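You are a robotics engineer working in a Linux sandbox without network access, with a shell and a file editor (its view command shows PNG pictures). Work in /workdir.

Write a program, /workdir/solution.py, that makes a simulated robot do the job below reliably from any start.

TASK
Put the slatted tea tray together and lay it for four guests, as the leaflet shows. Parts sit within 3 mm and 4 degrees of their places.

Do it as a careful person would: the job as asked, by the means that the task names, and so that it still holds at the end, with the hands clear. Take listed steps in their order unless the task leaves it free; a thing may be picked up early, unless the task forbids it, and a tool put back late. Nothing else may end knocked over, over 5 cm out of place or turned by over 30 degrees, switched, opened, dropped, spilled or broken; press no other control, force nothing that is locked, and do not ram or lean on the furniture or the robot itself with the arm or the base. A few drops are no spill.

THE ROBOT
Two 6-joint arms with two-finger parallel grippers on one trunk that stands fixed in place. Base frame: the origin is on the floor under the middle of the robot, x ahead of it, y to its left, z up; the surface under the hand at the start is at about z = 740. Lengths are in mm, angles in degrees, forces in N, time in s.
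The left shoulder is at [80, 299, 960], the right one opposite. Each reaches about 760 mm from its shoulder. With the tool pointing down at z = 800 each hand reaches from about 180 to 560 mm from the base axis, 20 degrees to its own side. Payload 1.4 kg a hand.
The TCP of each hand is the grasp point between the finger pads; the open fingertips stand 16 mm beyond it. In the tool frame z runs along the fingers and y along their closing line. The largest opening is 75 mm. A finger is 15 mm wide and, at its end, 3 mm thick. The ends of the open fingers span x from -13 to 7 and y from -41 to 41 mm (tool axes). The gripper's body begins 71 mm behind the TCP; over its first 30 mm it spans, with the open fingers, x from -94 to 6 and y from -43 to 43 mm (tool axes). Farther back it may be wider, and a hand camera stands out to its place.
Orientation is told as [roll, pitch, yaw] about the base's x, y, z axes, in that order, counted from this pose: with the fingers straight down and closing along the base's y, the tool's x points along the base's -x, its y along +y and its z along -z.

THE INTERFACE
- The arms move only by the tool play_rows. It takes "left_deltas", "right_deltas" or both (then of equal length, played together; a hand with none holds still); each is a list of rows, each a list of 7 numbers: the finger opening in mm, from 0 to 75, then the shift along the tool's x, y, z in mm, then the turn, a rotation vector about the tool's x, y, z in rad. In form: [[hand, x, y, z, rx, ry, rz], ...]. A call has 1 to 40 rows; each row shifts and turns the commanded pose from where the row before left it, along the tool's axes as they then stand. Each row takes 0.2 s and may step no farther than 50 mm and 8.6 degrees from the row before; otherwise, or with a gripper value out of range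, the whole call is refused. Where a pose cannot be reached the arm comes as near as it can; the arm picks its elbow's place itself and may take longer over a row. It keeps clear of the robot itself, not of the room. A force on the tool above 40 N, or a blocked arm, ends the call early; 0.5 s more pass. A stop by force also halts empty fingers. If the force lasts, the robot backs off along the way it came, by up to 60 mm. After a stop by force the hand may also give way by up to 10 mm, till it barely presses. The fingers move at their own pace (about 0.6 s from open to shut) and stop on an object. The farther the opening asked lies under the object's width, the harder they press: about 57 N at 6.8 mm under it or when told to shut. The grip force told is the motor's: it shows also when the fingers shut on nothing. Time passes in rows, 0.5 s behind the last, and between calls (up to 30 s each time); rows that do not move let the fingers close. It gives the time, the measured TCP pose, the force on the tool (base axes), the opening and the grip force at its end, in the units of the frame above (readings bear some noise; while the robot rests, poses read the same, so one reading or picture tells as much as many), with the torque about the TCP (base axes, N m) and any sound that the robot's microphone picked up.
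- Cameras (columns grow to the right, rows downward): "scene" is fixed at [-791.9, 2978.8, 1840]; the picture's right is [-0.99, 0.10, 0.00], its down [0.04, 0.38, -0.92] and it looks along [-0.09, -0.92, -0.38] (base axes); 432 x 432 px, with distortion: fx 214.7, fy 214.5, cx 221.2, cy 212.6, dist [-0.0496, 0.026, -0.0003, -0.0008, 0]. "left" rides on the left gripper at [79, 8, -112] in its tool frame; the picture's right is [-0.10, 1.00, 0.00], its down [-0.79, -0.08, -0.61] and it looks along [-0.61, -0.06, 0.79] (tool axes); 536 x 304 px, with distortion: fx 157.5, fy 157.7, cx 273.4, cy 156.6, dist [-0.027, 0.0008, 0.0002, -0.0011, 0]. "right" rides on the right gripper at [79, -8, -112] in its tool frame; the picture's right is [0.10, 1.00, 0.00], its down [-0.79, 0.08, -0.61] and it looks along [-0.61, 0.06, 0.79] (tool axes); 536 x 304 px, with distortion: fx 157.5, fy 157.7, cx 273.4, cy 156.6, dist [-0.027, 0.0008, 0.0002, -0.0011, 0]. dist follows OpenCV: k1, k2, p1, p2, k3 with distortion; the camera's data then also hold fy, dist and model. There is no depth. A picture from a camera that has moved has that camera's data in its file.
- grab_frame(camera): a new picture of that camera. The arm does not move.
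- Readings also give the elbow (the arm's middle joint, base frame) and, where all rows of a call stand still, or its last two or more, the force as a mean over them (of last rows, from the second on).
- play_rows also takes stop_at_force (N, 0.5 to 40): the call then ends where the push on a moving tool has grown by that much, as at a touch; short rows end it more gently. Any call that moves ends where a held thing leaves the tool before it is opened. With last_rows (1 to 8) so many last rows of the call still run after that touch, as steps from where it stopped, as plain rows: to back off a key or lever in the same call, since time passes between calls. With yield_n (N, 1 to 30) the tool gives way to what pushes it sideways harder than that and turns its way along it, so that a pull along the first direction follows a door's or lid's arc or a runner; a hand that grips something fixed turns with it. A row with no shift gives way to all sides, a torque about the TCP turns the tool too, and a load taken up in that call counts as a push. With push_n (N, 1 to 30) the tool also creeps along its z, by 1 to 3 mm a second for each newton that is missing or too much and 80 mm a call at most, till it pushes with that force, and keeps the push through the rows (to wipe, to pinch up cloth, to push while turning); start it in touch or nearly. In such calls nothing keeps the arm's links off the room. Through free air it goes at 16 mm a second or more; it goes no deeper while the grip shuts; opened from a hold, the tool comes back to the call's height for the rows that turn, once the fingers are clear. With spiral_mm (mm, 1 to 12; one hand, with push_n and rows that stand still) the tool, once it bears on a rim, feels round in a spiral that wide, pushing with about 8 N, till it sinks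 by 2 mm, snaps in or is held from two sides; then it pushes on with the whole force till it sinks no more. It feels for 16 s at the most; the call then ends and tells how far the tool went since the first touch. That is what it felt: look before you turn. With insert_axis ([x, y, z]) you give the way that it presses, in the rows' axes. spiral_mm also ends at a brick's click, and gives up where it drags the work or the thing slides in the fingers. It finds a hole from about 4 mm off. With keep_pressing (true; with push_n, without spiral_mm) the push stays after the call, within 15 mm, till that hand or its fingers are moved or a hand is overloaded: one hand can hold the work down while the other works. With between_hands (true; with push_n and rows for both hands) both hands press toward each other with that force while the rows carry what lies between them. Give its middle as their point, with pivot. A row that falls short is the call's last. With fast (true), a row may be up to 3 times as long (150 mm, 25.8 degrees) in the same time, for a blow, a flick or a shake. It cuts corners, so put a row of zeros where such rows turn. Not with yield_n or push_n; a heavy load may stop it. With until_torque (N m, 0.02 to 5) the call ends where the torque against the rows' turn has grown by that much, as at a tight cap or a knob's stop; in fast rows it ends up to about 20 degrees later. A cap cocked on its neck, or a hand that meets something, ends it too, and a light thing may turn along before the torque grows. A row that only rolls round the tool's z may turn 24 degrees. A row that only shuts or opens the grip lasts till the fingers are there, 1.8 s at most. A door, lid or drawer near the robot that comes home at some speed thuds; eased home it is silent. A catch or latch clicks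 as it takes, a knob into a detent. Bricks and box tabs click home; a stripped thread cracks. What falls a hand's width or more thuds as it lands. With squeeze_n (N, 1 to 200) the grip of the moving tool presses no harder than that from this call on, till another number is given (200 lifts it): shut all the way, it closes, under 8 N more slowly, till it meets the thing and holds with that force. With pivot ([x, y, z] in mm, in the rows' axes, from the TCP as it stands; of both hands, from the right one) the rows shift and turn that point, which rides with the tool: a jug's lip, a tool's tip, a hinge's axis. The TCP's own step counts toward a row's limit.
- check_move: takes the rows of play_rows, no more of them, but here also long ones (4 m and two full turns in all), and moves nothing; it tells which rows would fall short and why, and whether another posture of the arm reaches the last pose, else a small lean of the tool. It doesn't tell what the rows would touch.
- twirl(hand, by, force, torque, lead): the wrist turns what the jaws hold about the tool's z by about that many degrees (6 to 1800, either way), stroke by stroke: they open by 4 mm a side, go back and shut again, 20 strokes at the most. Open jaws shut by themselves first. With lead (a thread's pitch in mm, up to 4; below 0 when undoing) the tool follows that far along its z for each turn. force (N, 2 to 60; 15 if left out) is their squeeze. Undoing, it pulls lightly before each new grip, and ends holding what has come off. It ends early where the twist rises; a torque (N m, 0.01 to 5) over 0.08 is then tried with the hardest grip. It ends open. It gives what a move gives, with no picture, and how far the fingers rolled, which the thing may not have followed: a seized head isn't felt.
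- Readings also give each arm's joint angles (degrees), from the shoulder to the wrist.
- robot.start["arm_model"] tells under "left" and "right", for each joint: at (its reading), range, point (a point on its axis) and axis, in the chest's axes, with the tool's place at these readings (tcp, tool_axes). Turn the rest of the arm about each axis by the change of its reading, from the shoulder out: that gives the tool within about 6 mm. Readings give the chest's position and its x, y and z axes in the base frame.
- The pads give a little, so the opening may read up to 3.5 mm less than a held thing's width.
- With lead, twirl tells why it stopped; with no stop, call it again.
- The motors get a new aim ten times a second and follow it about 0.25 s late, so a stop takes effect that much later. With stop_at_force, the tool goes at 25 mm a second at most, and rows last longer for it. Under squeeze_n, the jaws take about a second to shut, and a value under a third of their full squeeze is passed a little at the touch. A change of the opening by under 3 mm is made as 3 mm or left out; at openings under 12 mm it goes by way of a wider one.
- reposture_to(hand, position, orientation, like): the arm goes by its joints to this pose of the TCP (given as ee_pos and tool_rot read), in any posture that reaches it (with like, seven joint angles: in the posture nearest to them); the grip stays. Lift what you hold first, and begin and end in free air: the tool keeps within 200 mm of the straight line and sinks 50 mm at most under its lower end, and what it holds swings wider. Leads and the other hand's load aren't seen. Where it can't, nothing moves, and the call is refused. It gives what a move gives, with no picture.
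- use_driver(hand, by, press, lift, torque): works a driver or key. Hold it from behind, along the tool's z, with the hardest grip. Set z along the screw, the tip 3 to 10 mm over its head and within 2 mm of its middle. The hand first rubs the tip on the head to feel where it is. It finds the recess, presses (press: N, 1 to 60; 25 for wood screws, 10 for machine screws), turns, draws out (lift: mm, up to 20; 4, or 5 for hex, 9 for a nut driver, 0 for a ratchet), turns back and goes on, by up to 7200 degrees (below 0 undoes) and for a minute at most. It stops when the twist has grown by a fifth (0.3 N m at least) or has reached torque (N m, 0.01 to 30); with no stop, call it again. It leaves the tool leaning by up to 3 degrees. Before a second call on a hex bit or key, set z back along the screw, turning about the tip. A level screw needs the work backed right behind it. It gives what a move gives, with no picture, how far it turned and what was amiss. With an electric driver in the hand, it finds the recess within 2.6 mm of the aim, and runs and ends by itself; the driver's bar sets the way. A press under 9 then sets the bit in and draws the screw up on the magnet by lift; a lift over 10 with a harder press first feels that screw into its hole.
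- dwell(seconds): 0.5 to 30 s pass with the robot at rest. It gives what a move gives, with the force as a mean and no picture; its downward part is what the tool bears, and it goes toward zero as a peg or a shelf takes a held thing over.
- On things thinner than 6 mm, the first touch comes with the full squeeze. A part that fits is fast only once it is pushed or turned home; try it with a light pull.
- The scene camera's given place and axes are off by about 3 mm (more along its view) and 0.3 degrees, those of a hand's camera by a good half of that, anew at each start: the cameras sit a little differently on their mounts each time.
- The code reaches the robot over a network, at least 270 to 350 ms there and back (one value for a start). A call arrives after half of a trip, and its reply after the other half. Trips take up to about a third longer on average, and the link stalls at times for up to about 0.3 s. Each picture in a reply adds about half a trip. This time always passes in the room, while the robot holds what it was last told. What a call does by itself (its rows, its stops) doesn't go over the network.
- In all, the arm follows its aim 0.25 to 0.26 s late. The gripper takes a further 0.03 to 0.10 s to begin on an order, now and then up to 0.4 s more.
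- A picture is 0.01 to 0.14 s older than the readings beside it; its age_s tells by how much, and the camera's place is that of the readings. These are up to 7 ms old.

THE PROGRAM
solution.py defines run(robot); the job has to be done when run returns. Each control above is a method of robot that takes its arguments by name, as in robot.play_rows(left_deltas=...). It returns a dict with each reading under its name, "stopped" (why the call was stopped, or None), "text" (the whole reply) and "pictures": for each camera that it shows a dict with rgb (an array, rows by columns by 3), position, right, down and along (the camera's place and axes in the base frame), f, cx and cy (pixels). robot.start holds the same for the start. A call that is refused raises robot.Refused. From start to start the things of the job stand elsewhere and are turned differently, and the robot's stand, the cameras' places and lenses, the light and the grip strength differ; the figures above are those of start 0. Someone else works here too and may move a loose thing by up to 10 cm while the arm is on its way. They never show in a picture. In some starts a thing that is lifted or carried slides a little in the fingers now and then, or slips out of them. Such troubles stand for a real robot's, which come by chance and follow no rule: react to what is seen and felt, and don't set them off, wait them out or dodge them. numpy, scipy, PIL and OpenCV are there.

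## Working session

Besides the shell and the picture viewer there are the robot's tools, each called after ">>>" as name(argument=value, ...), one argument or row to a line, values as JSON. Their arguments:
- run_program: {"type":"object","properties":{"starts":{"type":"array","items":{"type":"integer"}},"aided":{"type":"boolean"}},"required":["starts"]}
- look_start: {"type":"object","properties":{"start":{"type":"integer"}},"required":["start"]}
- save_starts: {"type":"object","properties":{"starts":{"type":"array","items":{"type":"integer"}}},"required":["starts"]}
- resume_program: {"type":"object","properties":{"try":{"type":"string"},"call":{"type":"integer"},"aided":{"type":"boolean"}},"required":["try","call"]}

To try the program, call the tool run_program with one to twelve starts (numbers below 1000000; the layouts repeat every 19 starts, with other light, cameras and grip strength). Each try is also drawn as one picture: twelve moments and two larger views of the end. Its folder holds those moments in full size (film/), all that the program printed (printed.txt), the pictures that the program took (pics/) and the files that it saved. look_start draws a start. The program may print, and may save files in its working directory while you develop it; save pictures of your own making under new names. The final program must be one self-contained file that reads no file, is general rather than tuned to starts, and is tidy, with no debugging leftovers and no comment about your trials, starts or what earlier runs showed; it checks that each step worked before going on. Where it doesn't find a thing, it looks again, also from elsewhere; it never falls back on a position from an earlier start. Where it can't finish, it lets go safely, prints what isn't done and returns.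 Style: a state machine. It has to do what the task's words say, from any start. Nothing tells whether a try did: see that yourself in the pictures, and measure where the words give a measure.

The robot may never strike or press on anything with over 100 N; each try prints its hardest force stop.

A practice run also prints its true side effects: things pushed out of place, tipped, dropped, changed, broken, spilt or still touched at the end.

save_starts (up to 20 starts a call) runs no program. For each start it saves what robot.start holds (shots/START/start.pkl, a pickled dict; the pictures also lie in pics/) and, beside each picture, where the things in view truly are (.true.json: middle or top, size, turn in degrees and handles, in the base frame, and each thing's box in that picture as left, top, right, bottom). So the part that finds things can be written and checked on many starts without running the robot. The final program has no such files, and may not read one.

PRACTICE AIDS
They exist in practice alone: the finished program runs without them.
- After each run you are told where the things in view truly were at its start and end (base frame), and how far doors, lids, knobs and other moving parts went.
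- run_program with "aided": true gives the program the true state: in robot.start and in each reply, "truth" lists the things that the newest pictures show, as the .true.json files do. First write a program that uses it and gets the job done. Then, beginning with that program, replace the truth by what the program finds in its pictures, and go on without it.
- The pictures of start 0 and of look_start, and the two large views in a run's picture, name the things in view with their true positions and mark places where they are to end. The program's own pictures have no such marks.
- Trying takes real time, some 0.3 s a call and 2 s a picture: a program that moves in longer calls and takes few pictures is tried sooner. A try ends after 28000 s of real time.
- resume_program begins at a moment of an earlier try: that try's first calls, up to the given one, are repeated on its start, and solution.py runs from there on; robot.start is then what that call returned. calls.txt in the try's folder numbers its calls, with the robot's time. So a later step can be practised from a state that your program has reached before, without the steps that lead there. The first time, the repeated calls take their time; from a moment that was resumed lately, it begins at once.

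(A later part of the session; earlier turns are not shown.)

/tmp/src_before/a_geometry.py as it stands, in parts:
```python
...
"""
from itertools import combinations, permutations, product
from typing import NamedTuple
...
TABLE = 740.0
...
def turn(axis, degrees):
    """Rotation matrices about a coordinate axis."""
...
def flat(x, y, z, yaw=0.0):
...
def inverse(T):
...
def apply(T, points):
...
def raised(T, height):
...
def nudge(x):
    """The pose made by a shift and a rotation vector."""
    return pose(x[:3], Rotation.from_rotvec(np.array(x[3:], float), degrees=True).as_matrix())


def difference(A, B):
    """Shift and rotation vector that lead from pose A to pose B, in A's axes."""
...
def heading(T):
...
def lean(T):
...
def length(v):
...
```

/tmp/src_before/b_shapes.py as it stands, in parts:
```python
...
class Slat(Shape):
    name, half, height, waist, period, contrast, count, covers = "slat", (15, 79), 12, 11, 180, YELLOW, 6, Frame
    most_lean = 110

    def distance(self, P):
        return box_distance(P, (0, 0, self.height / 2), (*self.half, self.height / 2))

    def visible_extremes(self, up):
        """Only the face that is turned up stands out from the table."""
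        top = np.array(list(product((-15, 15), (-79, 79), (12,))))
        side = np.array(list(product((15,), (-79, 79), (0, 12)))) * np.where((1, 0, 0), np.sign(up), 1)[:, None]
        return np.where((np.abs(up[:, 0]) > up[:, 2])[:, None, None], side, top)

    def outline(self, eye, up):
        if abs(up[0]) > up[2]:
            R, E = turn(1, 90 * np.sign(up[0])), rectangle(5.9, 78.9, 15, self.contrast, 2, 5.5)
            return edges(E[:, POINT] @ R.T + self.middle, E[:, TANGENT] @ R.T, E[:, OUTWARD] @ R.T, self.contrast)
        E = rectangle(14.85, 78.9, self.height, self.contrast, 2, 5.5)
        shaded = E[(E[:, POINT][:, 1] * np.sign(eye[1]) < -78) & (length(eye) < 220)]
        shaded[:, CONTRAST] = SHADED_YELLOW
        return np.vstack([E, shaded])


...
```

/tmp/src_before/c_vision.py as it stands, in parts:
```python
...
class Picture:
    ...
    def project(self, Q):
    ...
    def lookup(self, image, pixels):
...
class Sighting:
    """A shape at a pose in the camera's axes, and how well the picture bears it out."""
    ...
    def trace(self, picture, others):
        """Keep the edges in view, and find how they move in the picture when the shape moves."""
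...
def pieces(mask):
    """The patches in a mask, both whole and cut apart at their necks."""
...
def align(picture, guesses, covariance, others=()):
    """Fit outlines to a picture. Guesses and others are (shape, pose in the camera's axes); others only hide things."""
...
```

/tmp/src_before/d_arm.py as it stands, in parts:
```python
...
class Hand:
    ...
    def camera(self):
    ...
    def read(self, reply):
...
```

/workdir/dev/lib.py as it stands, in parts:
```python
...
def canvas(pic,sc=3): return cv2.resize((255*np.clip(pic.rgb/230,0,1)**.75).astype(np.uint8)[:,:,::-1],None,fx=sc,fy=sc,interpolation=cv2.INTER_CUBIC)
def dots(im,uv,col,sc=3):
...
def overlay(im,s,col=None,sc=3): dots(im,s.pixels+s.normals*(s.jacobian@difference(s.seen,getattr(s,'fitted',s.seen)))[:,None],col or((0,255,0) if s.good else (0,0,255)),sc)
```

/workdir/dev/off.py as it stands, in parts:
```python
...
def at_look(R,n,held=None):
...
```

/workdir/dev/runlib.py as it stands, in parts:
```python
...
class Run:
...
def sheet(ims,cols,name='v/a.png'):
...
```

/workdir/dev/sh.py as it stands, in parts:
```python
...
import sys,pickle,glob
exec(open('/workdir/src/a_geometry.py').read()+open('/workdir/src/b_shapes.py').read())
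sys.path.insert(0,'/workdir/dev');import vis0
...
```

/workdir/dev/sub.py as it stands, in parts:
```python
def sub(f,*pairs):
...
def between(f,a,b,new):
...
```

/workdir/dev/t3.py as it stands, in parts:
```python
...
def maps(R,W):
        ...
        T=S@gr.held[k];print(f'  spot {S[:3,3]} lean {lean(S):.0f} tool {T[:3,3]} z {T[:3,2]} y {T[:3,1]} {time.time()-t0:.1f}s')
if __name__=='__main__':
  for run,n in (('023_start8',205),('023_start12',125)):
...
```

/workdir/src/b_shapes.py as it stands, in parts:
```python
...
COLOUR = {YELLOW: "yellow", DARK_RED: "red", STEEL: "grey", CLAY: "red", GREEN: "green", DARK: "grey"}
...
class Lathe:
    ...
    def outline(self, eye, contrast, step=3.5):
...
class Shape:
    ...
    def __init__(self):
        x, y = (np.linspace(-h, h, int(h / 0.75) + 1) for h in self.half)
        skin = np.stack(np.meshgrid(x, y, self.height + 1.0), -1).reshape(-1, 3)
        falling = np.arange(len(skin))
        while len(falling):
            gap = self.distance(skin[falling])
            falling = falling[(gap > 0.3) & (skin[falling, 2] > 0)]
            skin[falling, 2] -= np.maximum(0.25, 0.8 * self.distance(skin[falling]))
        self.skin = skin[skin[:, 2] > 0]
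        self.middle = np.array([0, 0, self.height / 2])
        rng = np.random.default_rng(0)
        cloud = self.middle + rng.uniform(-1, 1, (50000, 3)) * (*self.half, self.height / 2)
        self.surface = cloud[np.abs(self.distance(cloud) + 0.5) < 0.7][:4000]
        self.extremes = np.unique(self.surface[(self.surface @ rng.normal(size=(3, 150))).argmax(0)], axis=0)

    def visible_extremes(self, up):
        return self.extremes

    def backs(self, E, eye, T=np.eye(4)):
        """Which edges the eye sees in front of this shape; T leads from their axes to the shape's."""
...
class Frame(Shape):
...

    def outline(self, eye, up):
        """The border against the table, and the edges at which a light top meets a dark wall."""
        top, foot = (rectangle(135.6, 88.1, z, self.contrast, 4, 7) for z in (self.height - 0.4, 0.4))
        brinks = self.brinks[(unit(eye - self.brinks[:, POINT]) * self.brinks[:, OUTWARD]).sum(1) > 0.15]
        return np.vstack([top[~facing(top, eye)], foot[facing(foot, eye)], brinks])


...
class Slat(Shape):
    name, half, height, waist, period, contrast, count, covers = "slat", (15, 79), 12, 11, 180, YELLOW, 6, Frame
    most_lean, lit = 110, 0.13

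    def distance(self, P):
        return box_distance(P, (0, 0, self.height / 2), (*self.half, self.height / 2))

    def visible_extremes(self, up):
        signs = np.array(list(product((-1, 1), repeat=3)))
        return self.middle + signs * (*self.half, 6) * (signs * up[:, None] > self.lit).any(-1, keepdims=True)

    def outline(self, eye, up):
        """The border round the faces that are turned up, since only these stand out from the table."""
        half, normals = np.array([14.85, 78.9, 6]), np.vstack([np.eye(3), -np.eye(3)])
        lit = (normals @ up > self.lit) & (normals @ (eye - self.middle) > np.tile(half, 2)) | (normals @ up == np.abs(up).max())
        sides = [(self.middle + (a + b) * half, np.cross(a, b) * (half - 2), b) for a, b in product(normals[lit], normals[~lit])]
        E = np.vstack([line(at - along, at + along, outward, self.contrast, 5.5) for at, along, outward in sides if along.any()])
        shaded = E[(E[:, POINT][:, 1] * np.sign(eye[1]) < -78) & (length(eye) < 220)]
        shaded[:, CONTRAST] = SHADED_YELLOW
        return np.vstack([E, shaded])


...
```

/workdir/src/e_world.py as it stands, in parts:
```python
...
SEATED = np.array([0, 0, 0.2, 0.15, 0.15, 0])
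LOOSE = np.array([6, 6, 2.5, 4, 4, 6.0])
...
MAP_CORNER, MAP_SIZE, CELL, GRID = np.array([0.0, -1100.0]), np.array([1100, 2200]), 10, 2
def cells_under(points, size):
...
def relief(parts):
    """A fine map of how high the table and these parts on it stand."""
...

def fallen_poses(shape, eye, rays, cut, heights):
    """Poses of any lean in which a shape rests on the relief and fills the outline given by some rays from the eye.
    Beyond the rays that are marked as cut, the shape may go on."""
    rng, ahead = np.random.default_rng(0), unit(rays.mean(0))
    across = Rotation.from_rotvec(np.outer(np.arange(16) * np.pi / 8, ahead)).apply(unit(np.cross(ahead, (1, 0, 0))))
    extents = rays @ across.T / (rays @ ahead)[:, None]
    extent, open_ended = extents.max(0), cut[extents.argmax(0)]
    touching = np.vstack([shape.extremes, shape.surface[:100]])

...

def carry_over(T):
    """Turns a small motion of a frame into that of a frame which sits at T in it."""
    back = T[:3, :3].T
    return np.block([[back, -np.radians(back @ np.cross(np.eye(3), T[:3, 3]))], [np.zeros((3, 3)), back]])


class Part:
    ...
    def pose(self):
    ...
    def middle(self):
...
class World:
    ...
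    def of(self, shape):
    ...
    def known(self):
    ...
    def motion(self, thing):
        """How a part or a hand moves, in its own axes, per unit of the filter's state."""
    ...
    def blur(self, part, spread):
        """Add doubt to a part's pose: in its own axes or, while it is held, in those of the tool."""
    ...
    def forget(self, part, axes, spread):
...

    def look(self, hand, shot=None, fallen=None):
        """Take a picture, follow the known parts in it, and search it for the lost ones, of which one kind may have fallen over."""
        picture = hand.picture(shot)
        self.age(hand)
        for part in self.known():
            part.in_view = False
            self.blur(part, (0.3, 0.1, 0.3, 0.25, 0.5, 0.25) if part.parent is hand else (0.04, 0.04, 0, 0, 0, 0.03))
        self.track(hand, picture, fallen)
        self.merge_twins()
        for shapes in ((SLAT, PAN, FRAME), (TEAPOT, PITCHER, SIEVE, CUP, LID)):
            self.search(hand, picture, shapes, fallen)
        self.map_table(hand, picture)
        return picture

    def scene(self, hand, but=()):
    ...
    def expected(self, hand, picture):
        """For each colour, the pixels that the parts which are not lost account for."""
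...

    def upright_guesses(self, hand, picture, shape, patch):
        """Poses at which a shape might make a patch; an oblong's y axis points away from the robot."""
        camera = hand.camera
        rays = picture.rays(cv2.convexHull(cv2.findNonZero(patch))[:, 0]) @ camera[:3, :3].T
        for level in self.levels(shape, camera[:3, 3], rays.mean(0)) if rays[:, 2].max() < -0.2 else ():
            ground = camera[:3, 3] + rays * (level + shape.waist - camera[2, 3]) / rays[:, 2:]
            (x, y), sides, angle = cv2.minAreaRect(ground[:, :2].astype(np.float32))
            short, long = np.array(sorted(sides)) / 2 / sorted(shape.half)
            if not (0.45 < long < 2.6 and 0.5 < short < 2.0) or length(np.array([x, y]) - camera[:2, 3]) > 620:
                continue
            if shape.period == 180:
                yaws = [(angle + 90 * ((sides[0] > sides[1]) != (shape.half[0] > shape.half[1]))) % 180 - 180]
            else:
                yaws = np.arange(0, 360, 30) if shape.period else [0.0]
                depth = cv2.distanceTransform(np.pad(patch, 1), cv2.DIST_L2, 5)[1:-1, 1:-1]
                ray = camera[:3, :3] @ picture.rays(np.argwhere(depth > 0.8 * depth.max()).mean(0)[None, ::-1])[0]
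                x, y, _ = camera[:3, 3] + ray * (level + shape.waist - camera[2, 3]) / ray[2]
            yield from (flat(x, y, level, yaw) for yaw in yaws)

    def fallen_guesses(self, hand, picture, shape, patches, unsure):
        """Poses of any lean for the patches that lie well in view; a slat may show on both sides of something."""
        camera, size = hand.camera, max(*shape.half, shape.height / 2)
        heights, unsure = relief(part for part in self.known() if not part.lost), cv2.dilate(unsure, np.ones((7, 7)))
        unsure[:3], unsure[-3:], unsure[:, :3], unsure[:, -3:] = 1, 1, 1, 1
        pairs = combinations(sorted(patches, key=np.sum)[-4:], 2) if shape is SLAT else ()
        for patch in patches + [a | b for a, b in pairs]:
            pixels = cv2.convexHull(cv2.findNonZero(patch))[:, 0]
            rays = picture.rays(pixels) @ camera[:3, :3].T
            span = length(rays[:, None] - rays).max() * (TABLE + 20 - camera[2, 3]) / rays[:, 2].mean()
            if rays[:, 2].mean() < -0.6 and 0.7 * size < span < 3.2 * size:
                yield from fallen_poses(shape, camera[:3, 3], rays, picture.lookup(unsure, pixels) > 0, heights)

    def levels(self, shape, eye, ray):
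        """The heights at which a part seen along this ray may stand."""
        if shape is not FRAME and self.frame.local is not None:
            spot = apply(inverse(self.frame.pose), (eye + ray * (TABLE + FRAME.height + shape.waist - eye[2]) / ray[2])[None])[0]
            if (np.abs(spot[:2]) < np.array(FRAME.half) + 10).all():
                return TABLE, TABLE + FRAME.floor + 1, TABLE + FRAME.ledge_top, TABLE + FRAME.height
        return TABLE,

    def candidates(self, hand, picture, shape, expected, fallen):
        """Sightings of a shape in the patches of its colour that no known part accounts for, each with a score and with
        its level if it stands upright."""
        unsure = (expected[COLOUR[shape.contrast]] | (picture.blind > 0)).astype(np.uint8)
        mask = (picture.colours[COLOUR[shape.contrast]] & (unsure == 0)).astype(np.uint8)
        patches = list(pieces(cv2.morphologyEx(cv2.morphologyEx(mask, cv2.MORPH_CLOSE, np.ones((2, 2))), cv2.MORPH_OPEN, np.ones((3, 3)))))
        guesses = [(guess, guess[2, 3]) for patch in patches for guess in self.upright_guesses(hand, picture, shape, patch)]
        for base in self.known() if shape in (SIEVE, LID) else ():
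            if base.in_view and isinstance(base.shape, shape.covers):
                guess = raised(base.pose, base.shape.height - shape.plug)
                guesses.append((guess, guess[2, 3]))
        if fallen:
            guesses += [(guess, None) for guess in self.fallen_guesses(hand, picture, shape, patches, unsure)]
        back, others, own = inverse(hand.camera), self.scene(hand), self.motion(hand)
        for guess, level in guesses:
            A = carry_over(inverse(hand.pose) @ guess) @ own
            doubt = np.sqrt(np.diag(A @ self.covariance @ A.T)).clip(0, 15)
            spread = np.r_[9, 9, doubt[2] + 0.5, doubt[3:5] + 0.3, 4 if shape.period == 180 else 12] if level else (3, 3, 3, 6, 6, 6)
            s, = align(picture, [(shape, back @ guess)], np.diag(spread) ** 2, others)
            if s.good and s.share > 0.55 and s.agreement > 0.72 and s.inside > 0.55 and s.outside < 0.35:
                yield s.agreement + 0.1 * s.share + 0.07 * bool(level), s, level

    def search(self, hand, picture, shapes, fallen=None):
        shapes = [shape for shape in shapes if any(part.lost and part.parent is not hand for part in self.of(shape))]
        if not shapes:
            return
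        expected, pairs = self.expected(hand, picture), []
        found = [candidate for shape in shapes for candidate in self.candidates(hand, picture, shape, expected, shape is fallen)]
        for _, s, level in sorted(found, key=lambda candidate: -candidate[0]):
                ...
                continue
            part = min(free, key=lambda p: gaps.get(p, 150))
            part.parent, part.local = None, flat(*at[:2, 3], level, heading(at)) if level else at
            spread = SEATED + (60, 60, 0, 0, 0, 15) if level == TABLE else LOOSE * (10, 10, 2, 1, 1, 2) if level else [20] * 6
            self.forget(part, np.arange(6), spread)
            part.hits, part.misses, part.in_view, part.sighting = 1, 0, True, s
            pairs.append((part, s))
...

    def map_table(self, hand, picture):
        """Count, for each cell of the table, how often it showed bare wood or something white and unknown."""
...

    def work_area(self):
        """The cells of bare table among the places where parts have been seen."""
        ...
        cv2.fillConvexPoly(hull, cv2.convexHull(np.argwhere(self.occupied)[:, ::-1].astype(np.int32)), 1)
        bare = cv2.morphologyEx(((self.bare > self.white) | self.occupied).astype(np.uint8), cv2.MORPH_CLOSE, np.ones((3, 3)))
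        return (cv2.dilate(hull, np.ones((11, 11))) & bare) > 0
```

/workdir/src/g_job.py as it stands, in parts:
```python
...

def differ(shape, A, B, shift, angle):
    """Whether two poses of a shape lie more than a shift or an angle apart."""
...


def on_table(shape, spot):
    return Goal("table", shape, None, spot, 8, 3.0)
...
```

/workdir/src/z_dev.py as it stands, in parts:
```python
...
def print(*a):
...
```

View /workdir/v/a.png

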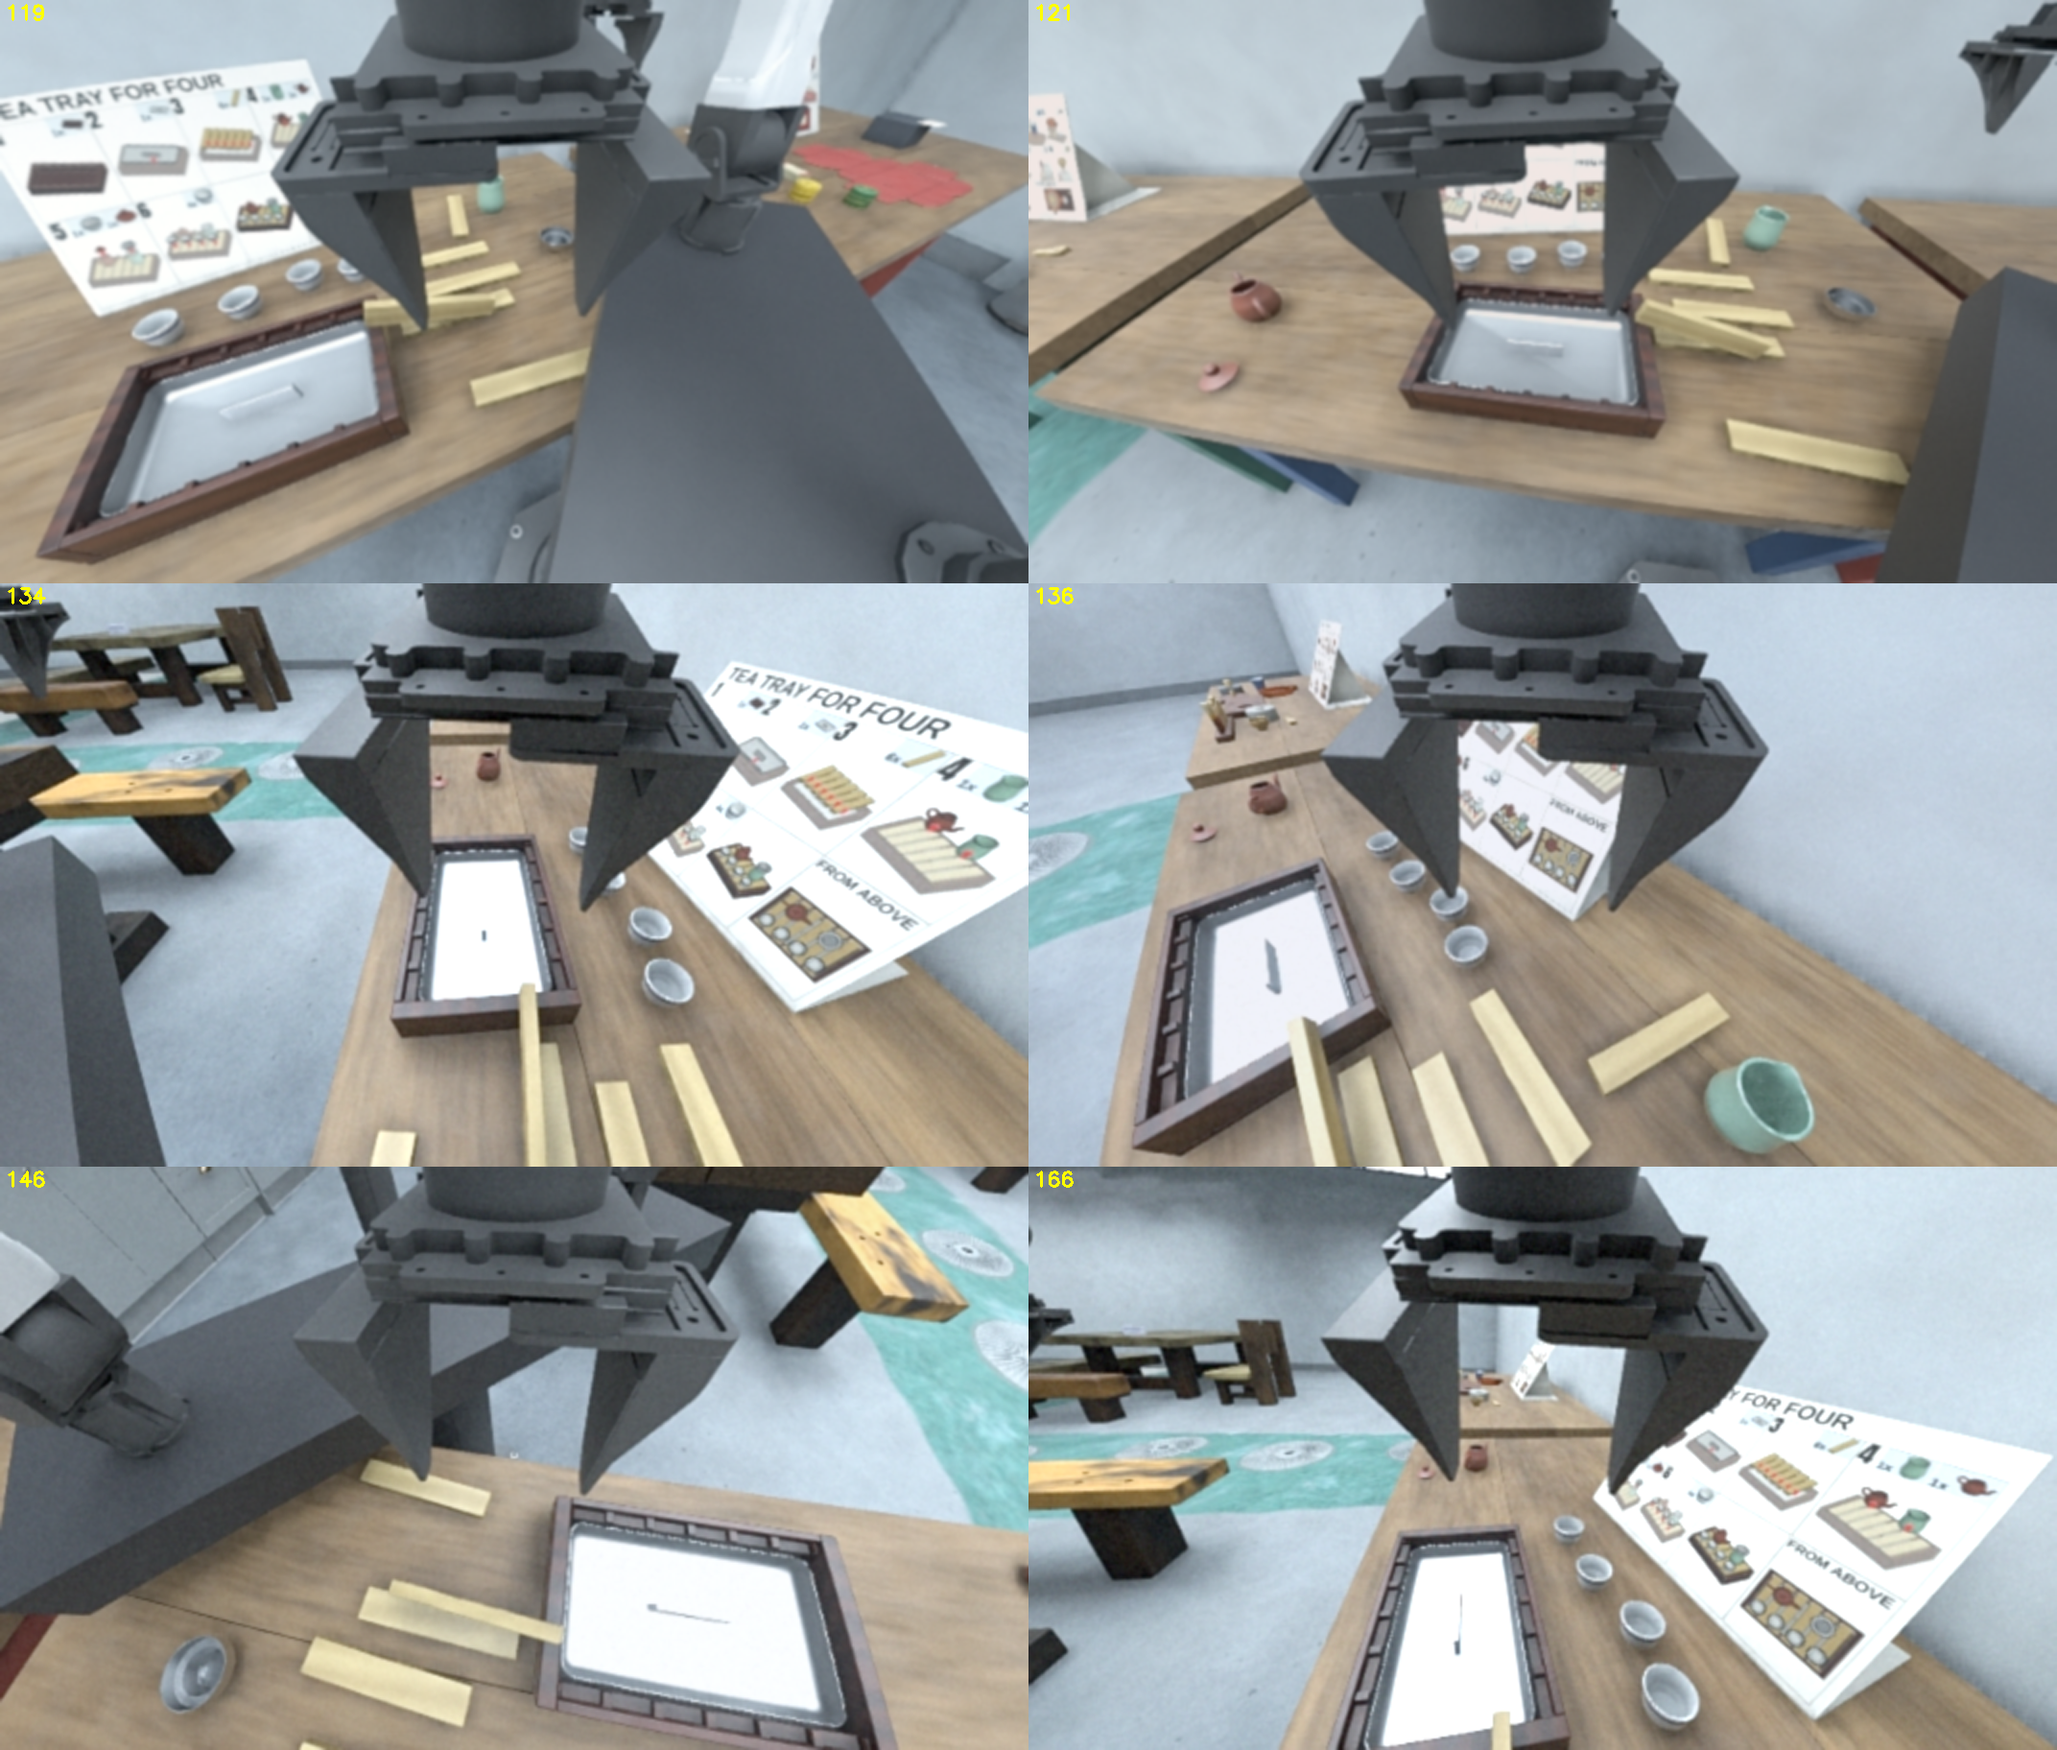

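```bash
cd /workdir/dev; cat > fall.py <<'EOF'
from off import *
# fall.py SHAPE RUN n... : candidates for a dropped part
def debug(R,n,shape,top=4):
    W,h,pic=at_look(R,n)
    tr=[t for t in R.looks[n]['truth'] if NAME.get(t['name']) is shape]
    for p in W.of(shape):
        if p.local is not None and (p.lost or lean(p.pose)>6): p.local=None
    exp=W.expected(h,pic);col=COLOUR[shape.contrast];unsure=(exp[col]|(pic.blind>0)).astype(np.uint8)
    mask=(pic.colours[col]&(unsure==0)).astype(np.uint8);patches=list(pieces(cv2.morphologyEx(cv2.morphologyEx(mask,cv2.MORPH_CLOSE,np.ones((2,2))),cv2.MORPH_OPEN,np.ones((3,3)))))
    t0=time.time();G=list(W.fallen_guesses(h,pic,shape,patches,unsure));back=inverse(h.camera);out=[]
    for g in G:
        s,=align(pic,[(shape,back@g)],np.diag((3,3,3,6,6,6))**2,W.scene(h));out.append((s,g))
    out.sort(key=lambda o:-o[0].agreement*o[0].good*(o[0].share>.4))
    print(n,len(patches),'patches',len(G),f'guesses {time.time()-t0:.1f}s truth',[(t['centre'],t['yaw'],t['tilt']) for t in tr if t['tilt']>5])
    im=canvas(pic,3)
    m=cv2.resize(sum(patches,0*mask).clip(0,1),None,fx=3,fy=3,interpolation=cv2.INTER_NEAREST);cv2.drawContours(im,cv2.findContours(m,cv2.RETR_LIST,cv2.CHAIN_APPROX_NONE)[0],-1,(255,0,255),1)
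    for i,(s,g) in enumerate(out[:top]):
        T=h.camera@s.fitted;print(f'   {apply(T,shape.middle[None])[0]} guess {apply(g,shape.middle[None])[0]} lean {lean(T):.0f} z {T[:3,2]} y {T[:3,1]} good {s.good} agr {s.agreement:.2f} sup {s.support:.2f} share {s.share:.2f} in {s.inside:.2f} out {s.outside:.2f}')
        if i<2: overlay(im,s,[(0,255,0),(0,0,255)][i])
    im=np.ascontiguousarray(im[::-1,::-1]);cv2.putText(im,str(n),(5,20),0,.7,(0,255,255),2);return im
if __name__=='__main__':
    R=Run(sys.argv[2]);ims=[cv2.resize(debug(R,int(n),globals()[sys.argv[1]]),None,fx=2/3,fy=2/3,interpolation=cv2.INTER_AREA) for n in sys.argv[3:]];sheet(ims,min(2,len(ims)))
EOF
python3 fall.py SLAT 024_start3 146 148 121 116
```

```text
146 5 patches 0 guesses 0.0s truth [([354.0, -141.0, 787.0], -135.0, 89)]
148 2 patches 0 guesses 0.0s truth [([354.0, -141.0, 787.0], -135.0, 89)]
121 1 patches 0 guesses 0.0s truth [([354.0, -141.0, 787.0], -135.0, 89)]
116 1 patches 0 guesses 0.0s truth [([354.0, -141.0, 787.0], -135.0, 89)]
```

View /workdir/v/a.png

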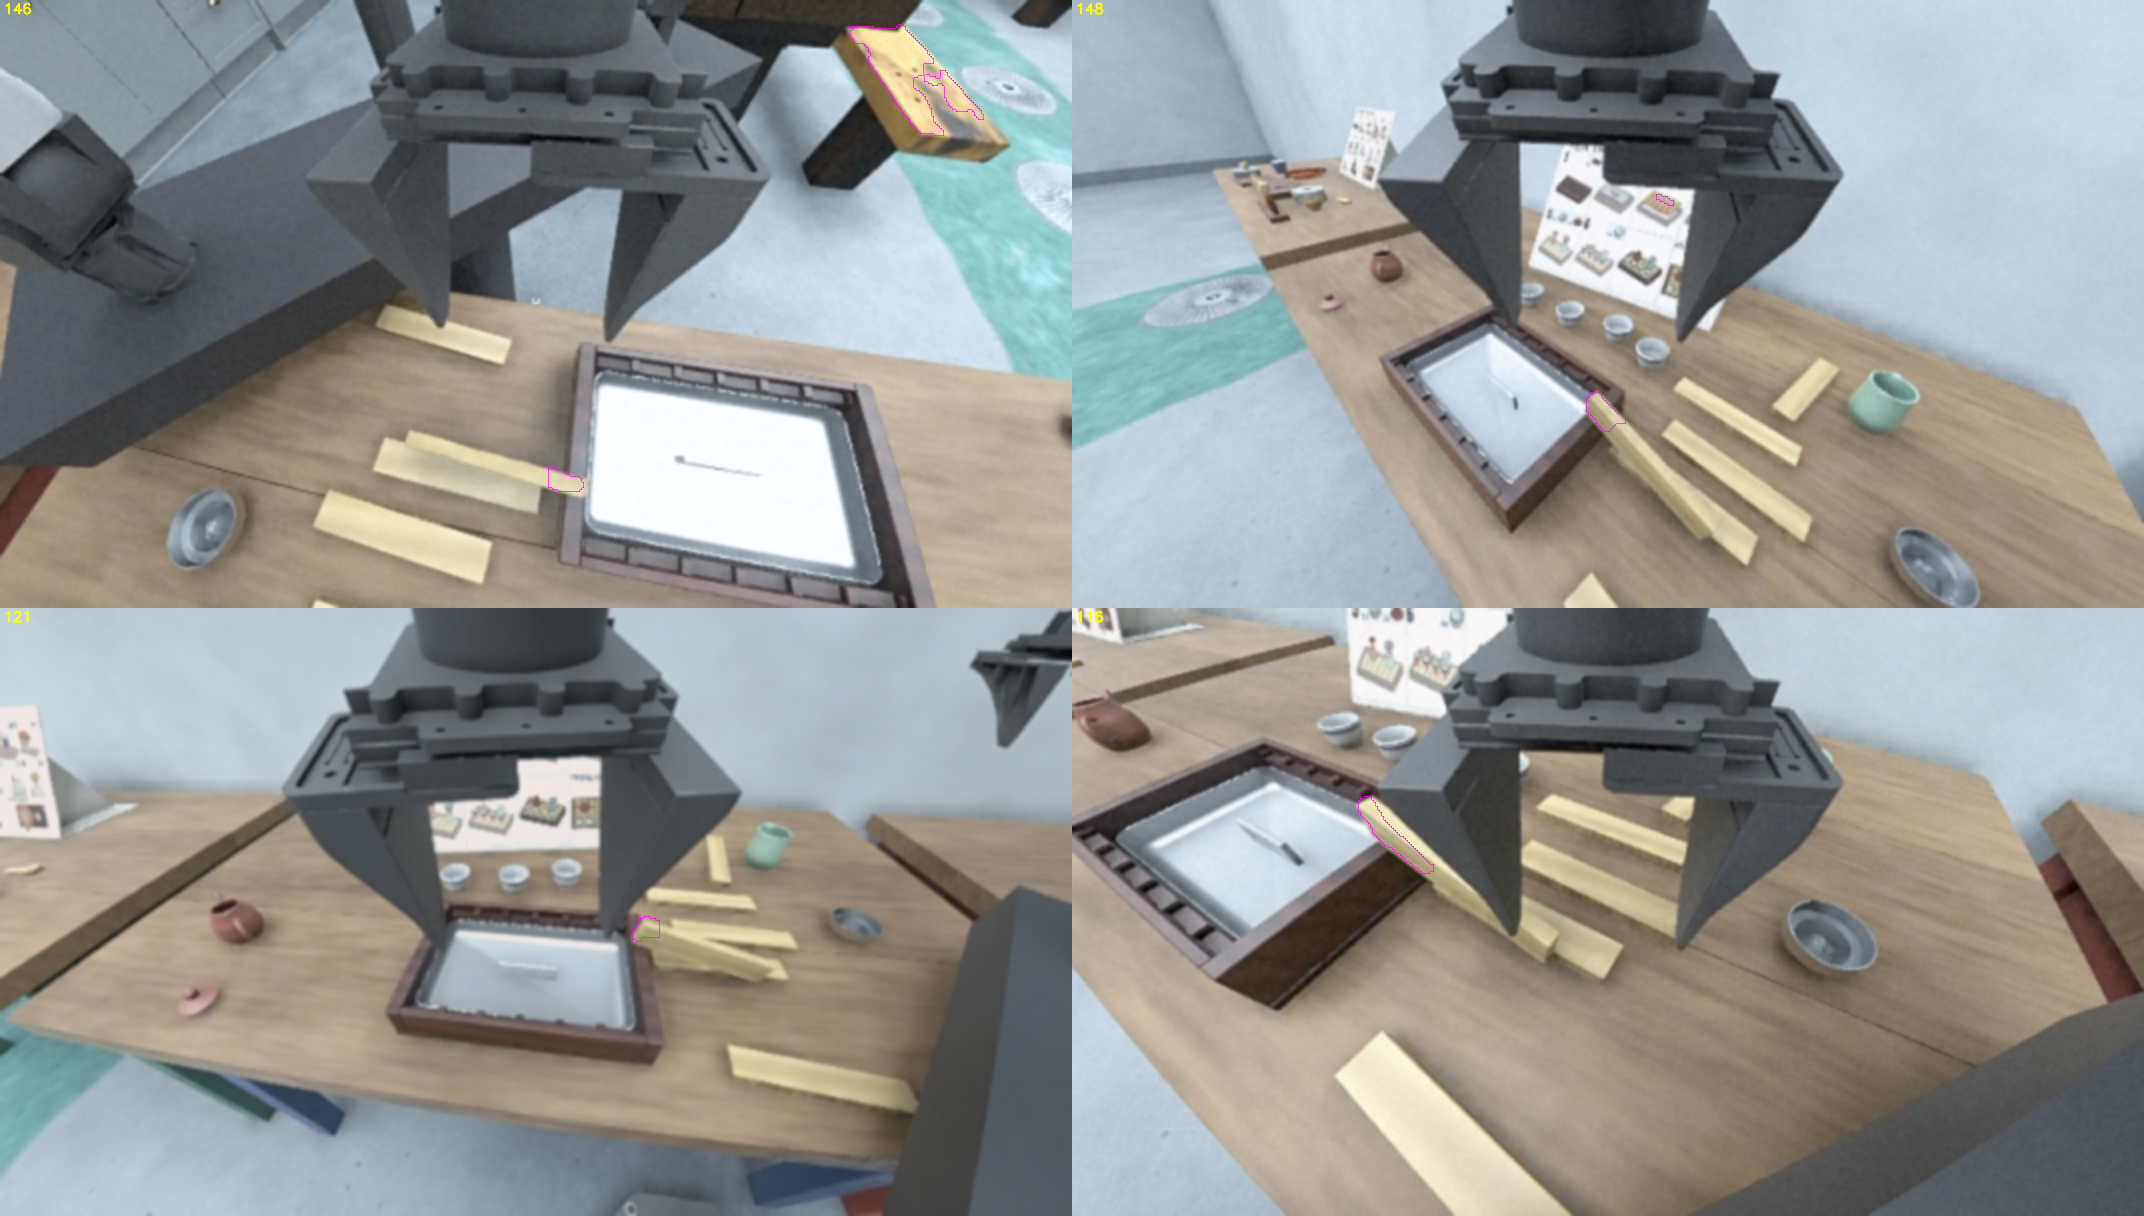

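```bash
cd /workdir; cat > /tmp/e.py <<'EOF'
import sys; sys.path.insert(0,'/workdir/dev')
from sub import *
E='src/e_world.py'
between(E,'def fallen_poses(','def carry_over(','')
between(E,'    def fallen_guesses(','    def levels(','')
sub(E,
('''    def look(self, hand, shot=None, fallen=None):
        """Take a picture, follow the known parts in it, and search it for the lost ones, of which one kind may have fallen over."""''',
'''    def look(self, hand, shot=None, fallen=None):
        """Take a picture, follow the known parts in it, and search it for the lost ones, but for a kind that may have fallen over."""'''),
("            self.search(hand, picture, shapes, fallen)\n        self.map_table(hand, picture)\n","            self.search(hand, picture, [shape for shape in shapes if shape is not fallen])\n        self.map_table(hand, picture)\n        picture.camera = hand.camera\n"),
("    def upright_guesses(","    def guesses("),
("    def search(self, hand, picture, shapes, fallen=None):","    def search(self, hand, picture, shapes):"),
("shape, expected, shape is fallen)]","shape, expected)]"),
("flat(*at[:2, 3], level, heading(at)) if level else at","flat(*at[:2, 3], level, heading(at))"),
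("            spread = SEATED + (60, 60, 0, 0, 0, 15) if level == TABLE else LOOSE * (10, 10, 2, 1, 1, 2) if level else [20] * 6\n            self.forget(part, np.arange(6), spread)\n",
 "            self.forget(part, np.arange(6), SEATED + (60, 60, 0, 0, 0, 15) if level == TABLE else LOOSE * (10, 10, 2, 1, 1, 2))\n"),
('''        bare = cv2.morphologyEx(((self.bare > self.white) | self.occupied).astype(np.uint8), cv2.MORPH_CLOSE, np.ones((3, 3)))
        return (cv2.dilate(hull, np.ones((11, 11))) & bare) > 0''','''        return (cv2.dilate(hull, np.ones((11, 11))) > 0) & self.table()'''),
('''    def work_area(self):''','''    def table(self):
        return cv2.morphologyEx(((self.bare > self.white) | self.occupied).astype(np.uint8), cv2.MORPH_CLOSE, np.ones((3, 3))) > 0

    def work_area(self):'''))
between(E,'    def candidates(','    def search(','''    def candidates(self, hand, picture, shape, expected):
        """Sightings of an upright shape in the patches of its colour that no known part accounts for, with score and level."""
        colour = COLOUR[shape.contrast]
        mask = (picture.colours[colour] & ~expected[colour] & (picture.blind == 0)).astype(np.uint8)
        mask = cv2.morphologyEx(cv2.morphologyEx(mask, cv2.MORPH_CLOSE, np.ones((2, 2))), cv2.MORPH_OPEN, np.ones((3, 3)))
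        guesses = [guess for patch in pieces(mask) for guess in self.guesses(hand, picture, shape, patch)]
        guesses += [raised(base.pose, base.shape.height - shape.plug) for base in self.known()
                    if shape in (SIEVE, LID) and base.in_view and isinstance(base.shape, shape.covers)]
        back, others, own = inverse(hand.camera), self.scene(hand), self.motion(hand)
        for guess in guesses:
            A = carry_over(inverse(hand.pose) @ guess) @ own
            doubt = np.sqrt(np.diag(A @ self.covariance @ A.T)).clip(0, 15)
            spread = np.r_[9, 9, doubt[2] + 0.5, doubt[3:5] + 0.3, 4 if shape.period == 180 else 12]
            s, = align(picture, [(shape, back @ guess)], np.diag(spread) ** 2, others)
            if s.good and s.share > 0.55 and s.agreement > 0.72 and s.inside > 0.55 and s.outside < 0.35:
                yield s.agreement + 0.1 * s.share, s, guess[2, 3]

''')
open('/workdir/'+E,'a').write('''


class Evidence:
    """What some pictures of the table say together about where a missing part lies, at whatever lean."""

    def __init__(self, world, shape, pictures):
        self.shape, self.parts = shape, [part for part in world.known() if not part.lost]
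        self.heights, self.table, self.rng = relief(self.parts), world.table(), np.random.default_rng(0)
        self.views = [(picture, *self.votes(picture)) for picture in pictures]
        self.body = shape.middle + 0.9 * (shape.surface[:70] - shape.middle)

    def votes(self, picture):
        """For each pixel: whether it speaks for the part or against it, and how far off the known things are."""
        colour = COLOUR[self.shape.contrast]
        depths = np.full((2, *picture.blind.shape), 9999, np.float32)
        for part in self.parts:
            Q = apply(inverse(picture.camera) @ part.pose, np.vstack([part.shape.skin, part.shape.surface]))
            Q = Q[Q[:, 2] > 20]
            column, row = np.clip(picture.project(Q).round(), 0, picture.size - 1).astype(int).T
            np.minimum.at(depths[int(COLOUR[part.shape.contrast] == colour)], (row, column), length(Q))
        unlike, alike = cv2.erode(depths[0], np.ones((3, 3))), cv2.erode(depths[1], np.ones((5, 5)))
        votes = np.where(picture.colours[colour], alike >= unlike, -1) * (picture.blind == 0)
        return np.pad(cv2.blur(votes.astype(np.float32), (3, 3))[1:-1, 1:-1], 1), np.minimum(unlike, alike)

    def at(self, points):
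        """The votes for some points; the background beyond the table has none to give."""
        total = -2.0 * len(self.views) * (points[..., 2] < self.heights[cells_under(points, GRID)] - 2)
        for picture, votes, depths in self.views:
            eye, Q = picture.camera[:3, 3], apply(inverse(picture.camera), points)
            pixels = picture.project(Q)
            ground = eye + (points - eye) * (eye[2] - TABLE) / np.maximum(eye[2] - points[..., 2:], 1)
            seen = (Q[..., 2] > 20) & (length(Q) < picture.lookup(depths, pixels) + 5)
            total += seen * np.minimum(picture.lookup(votes, pixels), self.table[cells_under(ground, CELL)])
        return total

    def clues(self):
        """The points in space that most pictures speak for, the best one first."""
        points = [np.zeros((1, 3))]
        for picture, votes, _ in self.views:
            rays = picture.rays(self.rng.permutation(np.argwhere(votes > 0.6))[:3000, ::-1]) @ picture.camera[:3, :3].T
            rays = rays[rays[:, 2] < -0.4]
            drops = TABLE + self.rng.uniform(0, 120, (12, len(rays), 1)) - picture.camera[2, 3]
            points.append((picture.camera[:3, 3] + rays * drops / rays[:, 2:]).reshape(-1, 3))
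        points = np.vstack(points)
        votes = self.at(points)
        return points[np.argsort(-votes)[:min(300, (votes > max(0.7, 0.6 * votes.max())).sum())]]

    def scores(self, T):
        points = apply(T, self.shape.extremes), apply(T, self.body)
        gap = np.minimum(*((p[..., 2] - self.heights[cells_under(p, GRID)]).min(-1) for p in points))
        return self.at(points[1]).mean(-1) - 0.04 * np.abs(gap) - 9 * (lean(T) > self.shape.most_lean)

    def rough_poses(self, clues):
        """Unlike poses in which the part takes in the clues, rests on something and keeps out of what is seen to be empty."""
        R = Rotation.random(6000, self.rng).as_matrix()
        R[::4] = turn(2, self.rng.uniform(0, 360, 1500))
        T = pose(self.rng.choice(clues, len(R)) - (R @ self.rng.choice(self.body, len(R))[..., None])[..., 0], R)
        T, middle = T[np.argsort(-self.scores(T))[:60]], pose(self.shape.middle)
        for spread in np.geomspace(6, 1, 16):
            steps = self.rng.normal(0, spread, (len(T) * 16, 6)) * (self.rng.random((len(T) * 16, 6)) < 0.5)
            steps[::16] = 0
            tries = T[:, None] @ middle @ nudge(steps * np.r_[1, 1, 1, self.shape.wobble]).reshape(-1, 16, 4, 4) @ inverse(middle)
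            scores = self.scores(tries)
            T, scores = tries[np.arange(len(T)), scores.argmax(1)], scores.max(1)
        chosen = []
        for i in np.argsort(-scores):
            if scores[i] > max(0.5 * scores.max(), 0) and all(differ(self.shape, T[i], other, 10, 18) for other in chosen):
                chosen.append(T[i])
        return chosen[:14]

    def refined(self, T):
        """The pose near by whose outline best fits all pictures, and the share of the outline that they bear out."""
        for spread in (3.0, 1.5, 0.7):
            doubt = np.diag(spread * np.r_[1, 1, 1, self.shape.wobble]) ** 2
            information, pull, found, amount = np.linalg.inv(doubt), np.zeros(6), 0.0, 15.0
            for picture, _, _ in self.views:
                back = inverse(picture.camera)
                s, = align(picture, [(self.shape, back @ T)], doubt, [(part.shape, back @ part.pose) for part in self.parts])
                information += s.information
                pull += s.pull + s.information @ difference(back @ T, s.seen)
                found, amount = found + s.agreement * s.amount, amount + s.amount
            T = T @ nudge(np.linalg.solve(information, pull))
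        return found / amount, T
''')
sub('src/a_geometry.py',("    return pose(x[:3], Rotation.from_rotvec(np.array(x[3:], float), degrees=True).as_matrix())","    x = np.array(x, float)\n    return pose(x[..., :3], Rotation.from_rotvec(x[..., 3:], degrees=True).as_matrix())"),
("import combinations, permutations","import permutations"))
between('src/b_shapes.py','''    def visible_extremes(self, up):
        signs''','''    def outline(self, eye, up):
        """The border round''','')
sub('src/b_shapes.py',('''    def visible_extremes(self, up):
        return self.extremes

''',''),
("        self.middle = np.array([0, 0, self.height / 2])\n","        self.middle = np.array([0, 0, self.height / 2])\n        self.wobble = 57 / np.array([max(self.half[1], self.height / 2), max(self.half[0], self.height / 2), max(self.half)])\n"),
("most_lean, lit = 110, 0.13","most_lean = 110"),("normals @ up > self.lit","normals @ up > 0.13"))
s=open('/workdir/src/g_job.py').read();i=s.index('def differ(');j=s.index('def on_table(');d=s[i:j]
sub('src/g_job.py',(d,''));sub(E,('def carry_over(',d+'def carry_over('))
EOF
python3 /tmp/e.py; cd dev; cat > fall.py <<'EOF'
from t3 import *
# fall.py SHAPE RUN n... : candidates for a dropped part from these looks
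def debug(R,ns,shape,top=4,draw=True):
    W,h,pic=at_look(R,ns[-1]);maps(R,W)
    tr={tuple(t['centre']):t for n in ns for t in R.looks[n]['truth'] if NAME.get(t['name']) is shape}
    for p in W.of(shape):
        if p.local is not None and (p.lost or lean(p.pose)>6 or any(t['tilt']>5 and length(p.middle-t['centre'])<35 for t in tr.values())): p.local=None
    pics=[R.pic(n) for n in ns]
    for p,n in zip(pics,ns): p.camera=R.looks[n]['cam']
    t0=time.time();E=Evidence(W,shape,pics);C=E.clues();t1=time.time()
    print(R.dir[14:],ns,'truth',[(t['centre'],t['yaw'],t['tilt']) for t in tr.values() if t['tilt']>5 or shape.count==1],len(C),'clues',C[:1],f'{t1-t0:.1f}s')
    G=E.rough_poses(C) if len(C) else [];t2=time.time();out=sorted([(*E.refined(g),g) for g in G],key=lambda o:-o[0]);print(f'   {len(G)} rough {t2-t1:.1f}s refine {time.time()-t2:.1f}s')
    for a,T,g in out[:top]: print(f'   agr {a:.2f} score {E.scores(T):.2f} ({E.scores(g):.2f}) {apply(T,shape.middle[None])[0]} from {apply(g,shape.middle[None])[0]} lean {lean(T):.0f} z {T[:3,2]} y {T[:3,1]}')
    ims=[]
    for (p,v,d),n in zip(E.views,ns):
        im=canvas(p,3);m=cv2.resize((v>.5).astype(np.uint8),None,fx=3,fy=3,interpolation=cv2.INTER_NEAREST);cv2.drawContours(im,cv2.findContours(m,cv2.RETR_LIST,cv2.CHAIN_APPROX_NONE)[0],-1,(255,0,255),1)
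        c=p.size/2
        for a,T,g in out[:1]:
            s=Sighting(shape,inverse(p.camera)@T);s.trace(p,[]);dots(im,s.pixels,(0,255,0));c=p.project(apply(s.seen,shape.middle[None]))[0]
        x,y=np.clip(c-(90,70),0,p.size-(180,140)).astype(int)*3
        im=np.ascontiguousarray(im[y:y+420,x:x+540][::-1,::-1]);cv2.putText(im,str(n),(5,20),0,.7,(0,255,255),2);ims.append(im)
    return ims
if __name__=='__main__':
    ims=[]
    for a in sys.argv[1:]:
        sh,run,ns=a.split(':');ims+=debug(Run(run),[int(n) for n in ns.split(',')],globals()[sh])
    sheet(ims,min(4,len(ims)))
EOF
python3 fall.py SLAT:024_start3:112,114,116 SLAT:024_start3:121,134,136,146,148 SLAT:023_start8:203,205 SLAT:023_start12:125,127
```

```text
024_start3 [112, 114, 116] truth [([354.0, -141.0, 787.0], -135.0, 89)] 300 clues [[ 376.52 -119.    775.65]] 0.1s
   14 rough 0.7s refine 0.8s
   agr 0.53 score 0.38 (0.52) [ 361.57 -132.17  799.33] from [ 365.35 -131.14  795.15] lean 76 z [ 0.59 -0.77  0.24] y [0.77 0.62 0.12]
   agr 0.50 score 0.15 (0.50) [ 355.39 -136.74  799.63] from [ 356.04 -137.43  790.09] lean 104 z [-0.58  0.78 -0.24] y [0.76 0.62 0.17]
   agr 0.47 score -9.48 (0.60) [ 354.52 -146.69  805.19] from [ 351.55 -140.25  797.5 ] lean 140 z [-0.37  0.52 -0.77] y [0.79 0.61 0.03]
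   agr 0.40 score -0.43 (0.40) [407.38 -92.91 803.9 ] from [403.2  -99.54 795.61] lean 78 z [ 0.63 -0.74  0.22] y [-0.76 -0.65  0.02]
024_start3 [121, 134, 136, 146, 148] truth [([354.0, -141.0, 787.0], -135.0, 89)] 300 clues [[ 391.78 -104.09  796.52]] 0.1s
   5 rough 1.0s refine 0.5s
   agr 0.88 score 0.84 (1.02) [ 342.19 -148.21  787.23] from [ 347.87 -143.53  786.07] lean 91 z [-0.64  0.77 -0.02] y [0.74 0.62 0.26]
   agr 0.88 score 0.83 (0.65) [ 342.14 -148.58  787.17] from [ 352.16 -145.7   789.21] lean 92 z [-0.63  0.77 -0.04] y [0.74 0.62 0.26]
   agr 0.88 score 0.50 (0.66) [ 342.41 -148.4   787.29] from [ 346.28 -145.69  790.48] lean 88 z [ 0.63 -0.77  0.04] y [-0.74 -0.62 -0.25]
   agr 0.87 score 0.63 (0.79) [ 341.98 -147.82  787.28] from [ 346.32 -145.36  793.3 ] lean 90 z [ 0.64 -0.77 -0.01] y [0.74 0.62 0.25]
023_start8 [203, 205] truth [([400.0, 173.0, 775.0], 41.0, 26)] 300 clues [[460.93  96.8  745.9 ]] 0.1s
   14 rough 0.5s refine 0.8s
   agr 0.85 score 1.98 (2.00) [407.25 158.02 773.84] from [408.36 155.57 778.98] lean 28 z [-0.05 -0.46  0.88] y [ 0.65 -0.69 -0.32]
   agr 0.73 score 1.89 (1.82) [400.52 164.98 779.82] from [403.68 162.74 787.18] lean 31 z [-0.17 -0.49  0.86] y [-0.67  0.7   0.26]
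   agr 0.70 score 1.82 (2.00) [407.59 156.79 785.32] from [411.09 158.13 792.91] lean 51 z [-0.36 -0.69  0.63] y [-0.64  0.67  0.37]
   agr 0.68 score -7.16 (1.92) [401.91 162.67 787.2 ] from [403.14 162.74 789.3 ] lean 132 z [ 0.37  0.65 -0.67] y [-0.66  0.69  0.31]
023_start12 [125, 127] truth [([368.0, 121.0, 755.0], -170.0, 90)] 300 clues [[361.71 114.54 747.41]] 0.0s
   13 rough 0.5s refine 0.6s
   agr 0.84 score 0.80 (1.25) [366.99 106.87 753.65] from [366.86 105.26 762.38] lean 85 z [-0.99 -0.14  0.1 ] y [-0.14  0.99 -0.02]
   agr 0.83 score 0.75 (0.75) [369.57 107.09 755.55] from [371.89 107.85 775.53] lean 92 z [-0.99 -0.14 -0.03] y [ 0.14 -0.99  0.03]
   agr 0.77 score 0.61 (0.85) [366.42 119.   753.45] from [368.77 118.99 781.78] lean 92 z [ 0.99  0.13 -0.03] y [ 0.13 -0.99 -0.01]
   agr 0.76 score 0.52 (1.15) [371.66  96.02 755.57] from [369.71  95.96 759.86] lean 94 z [-0.99 -0.13 -0.07] y [ 0.13 -0.99  0.01]
```

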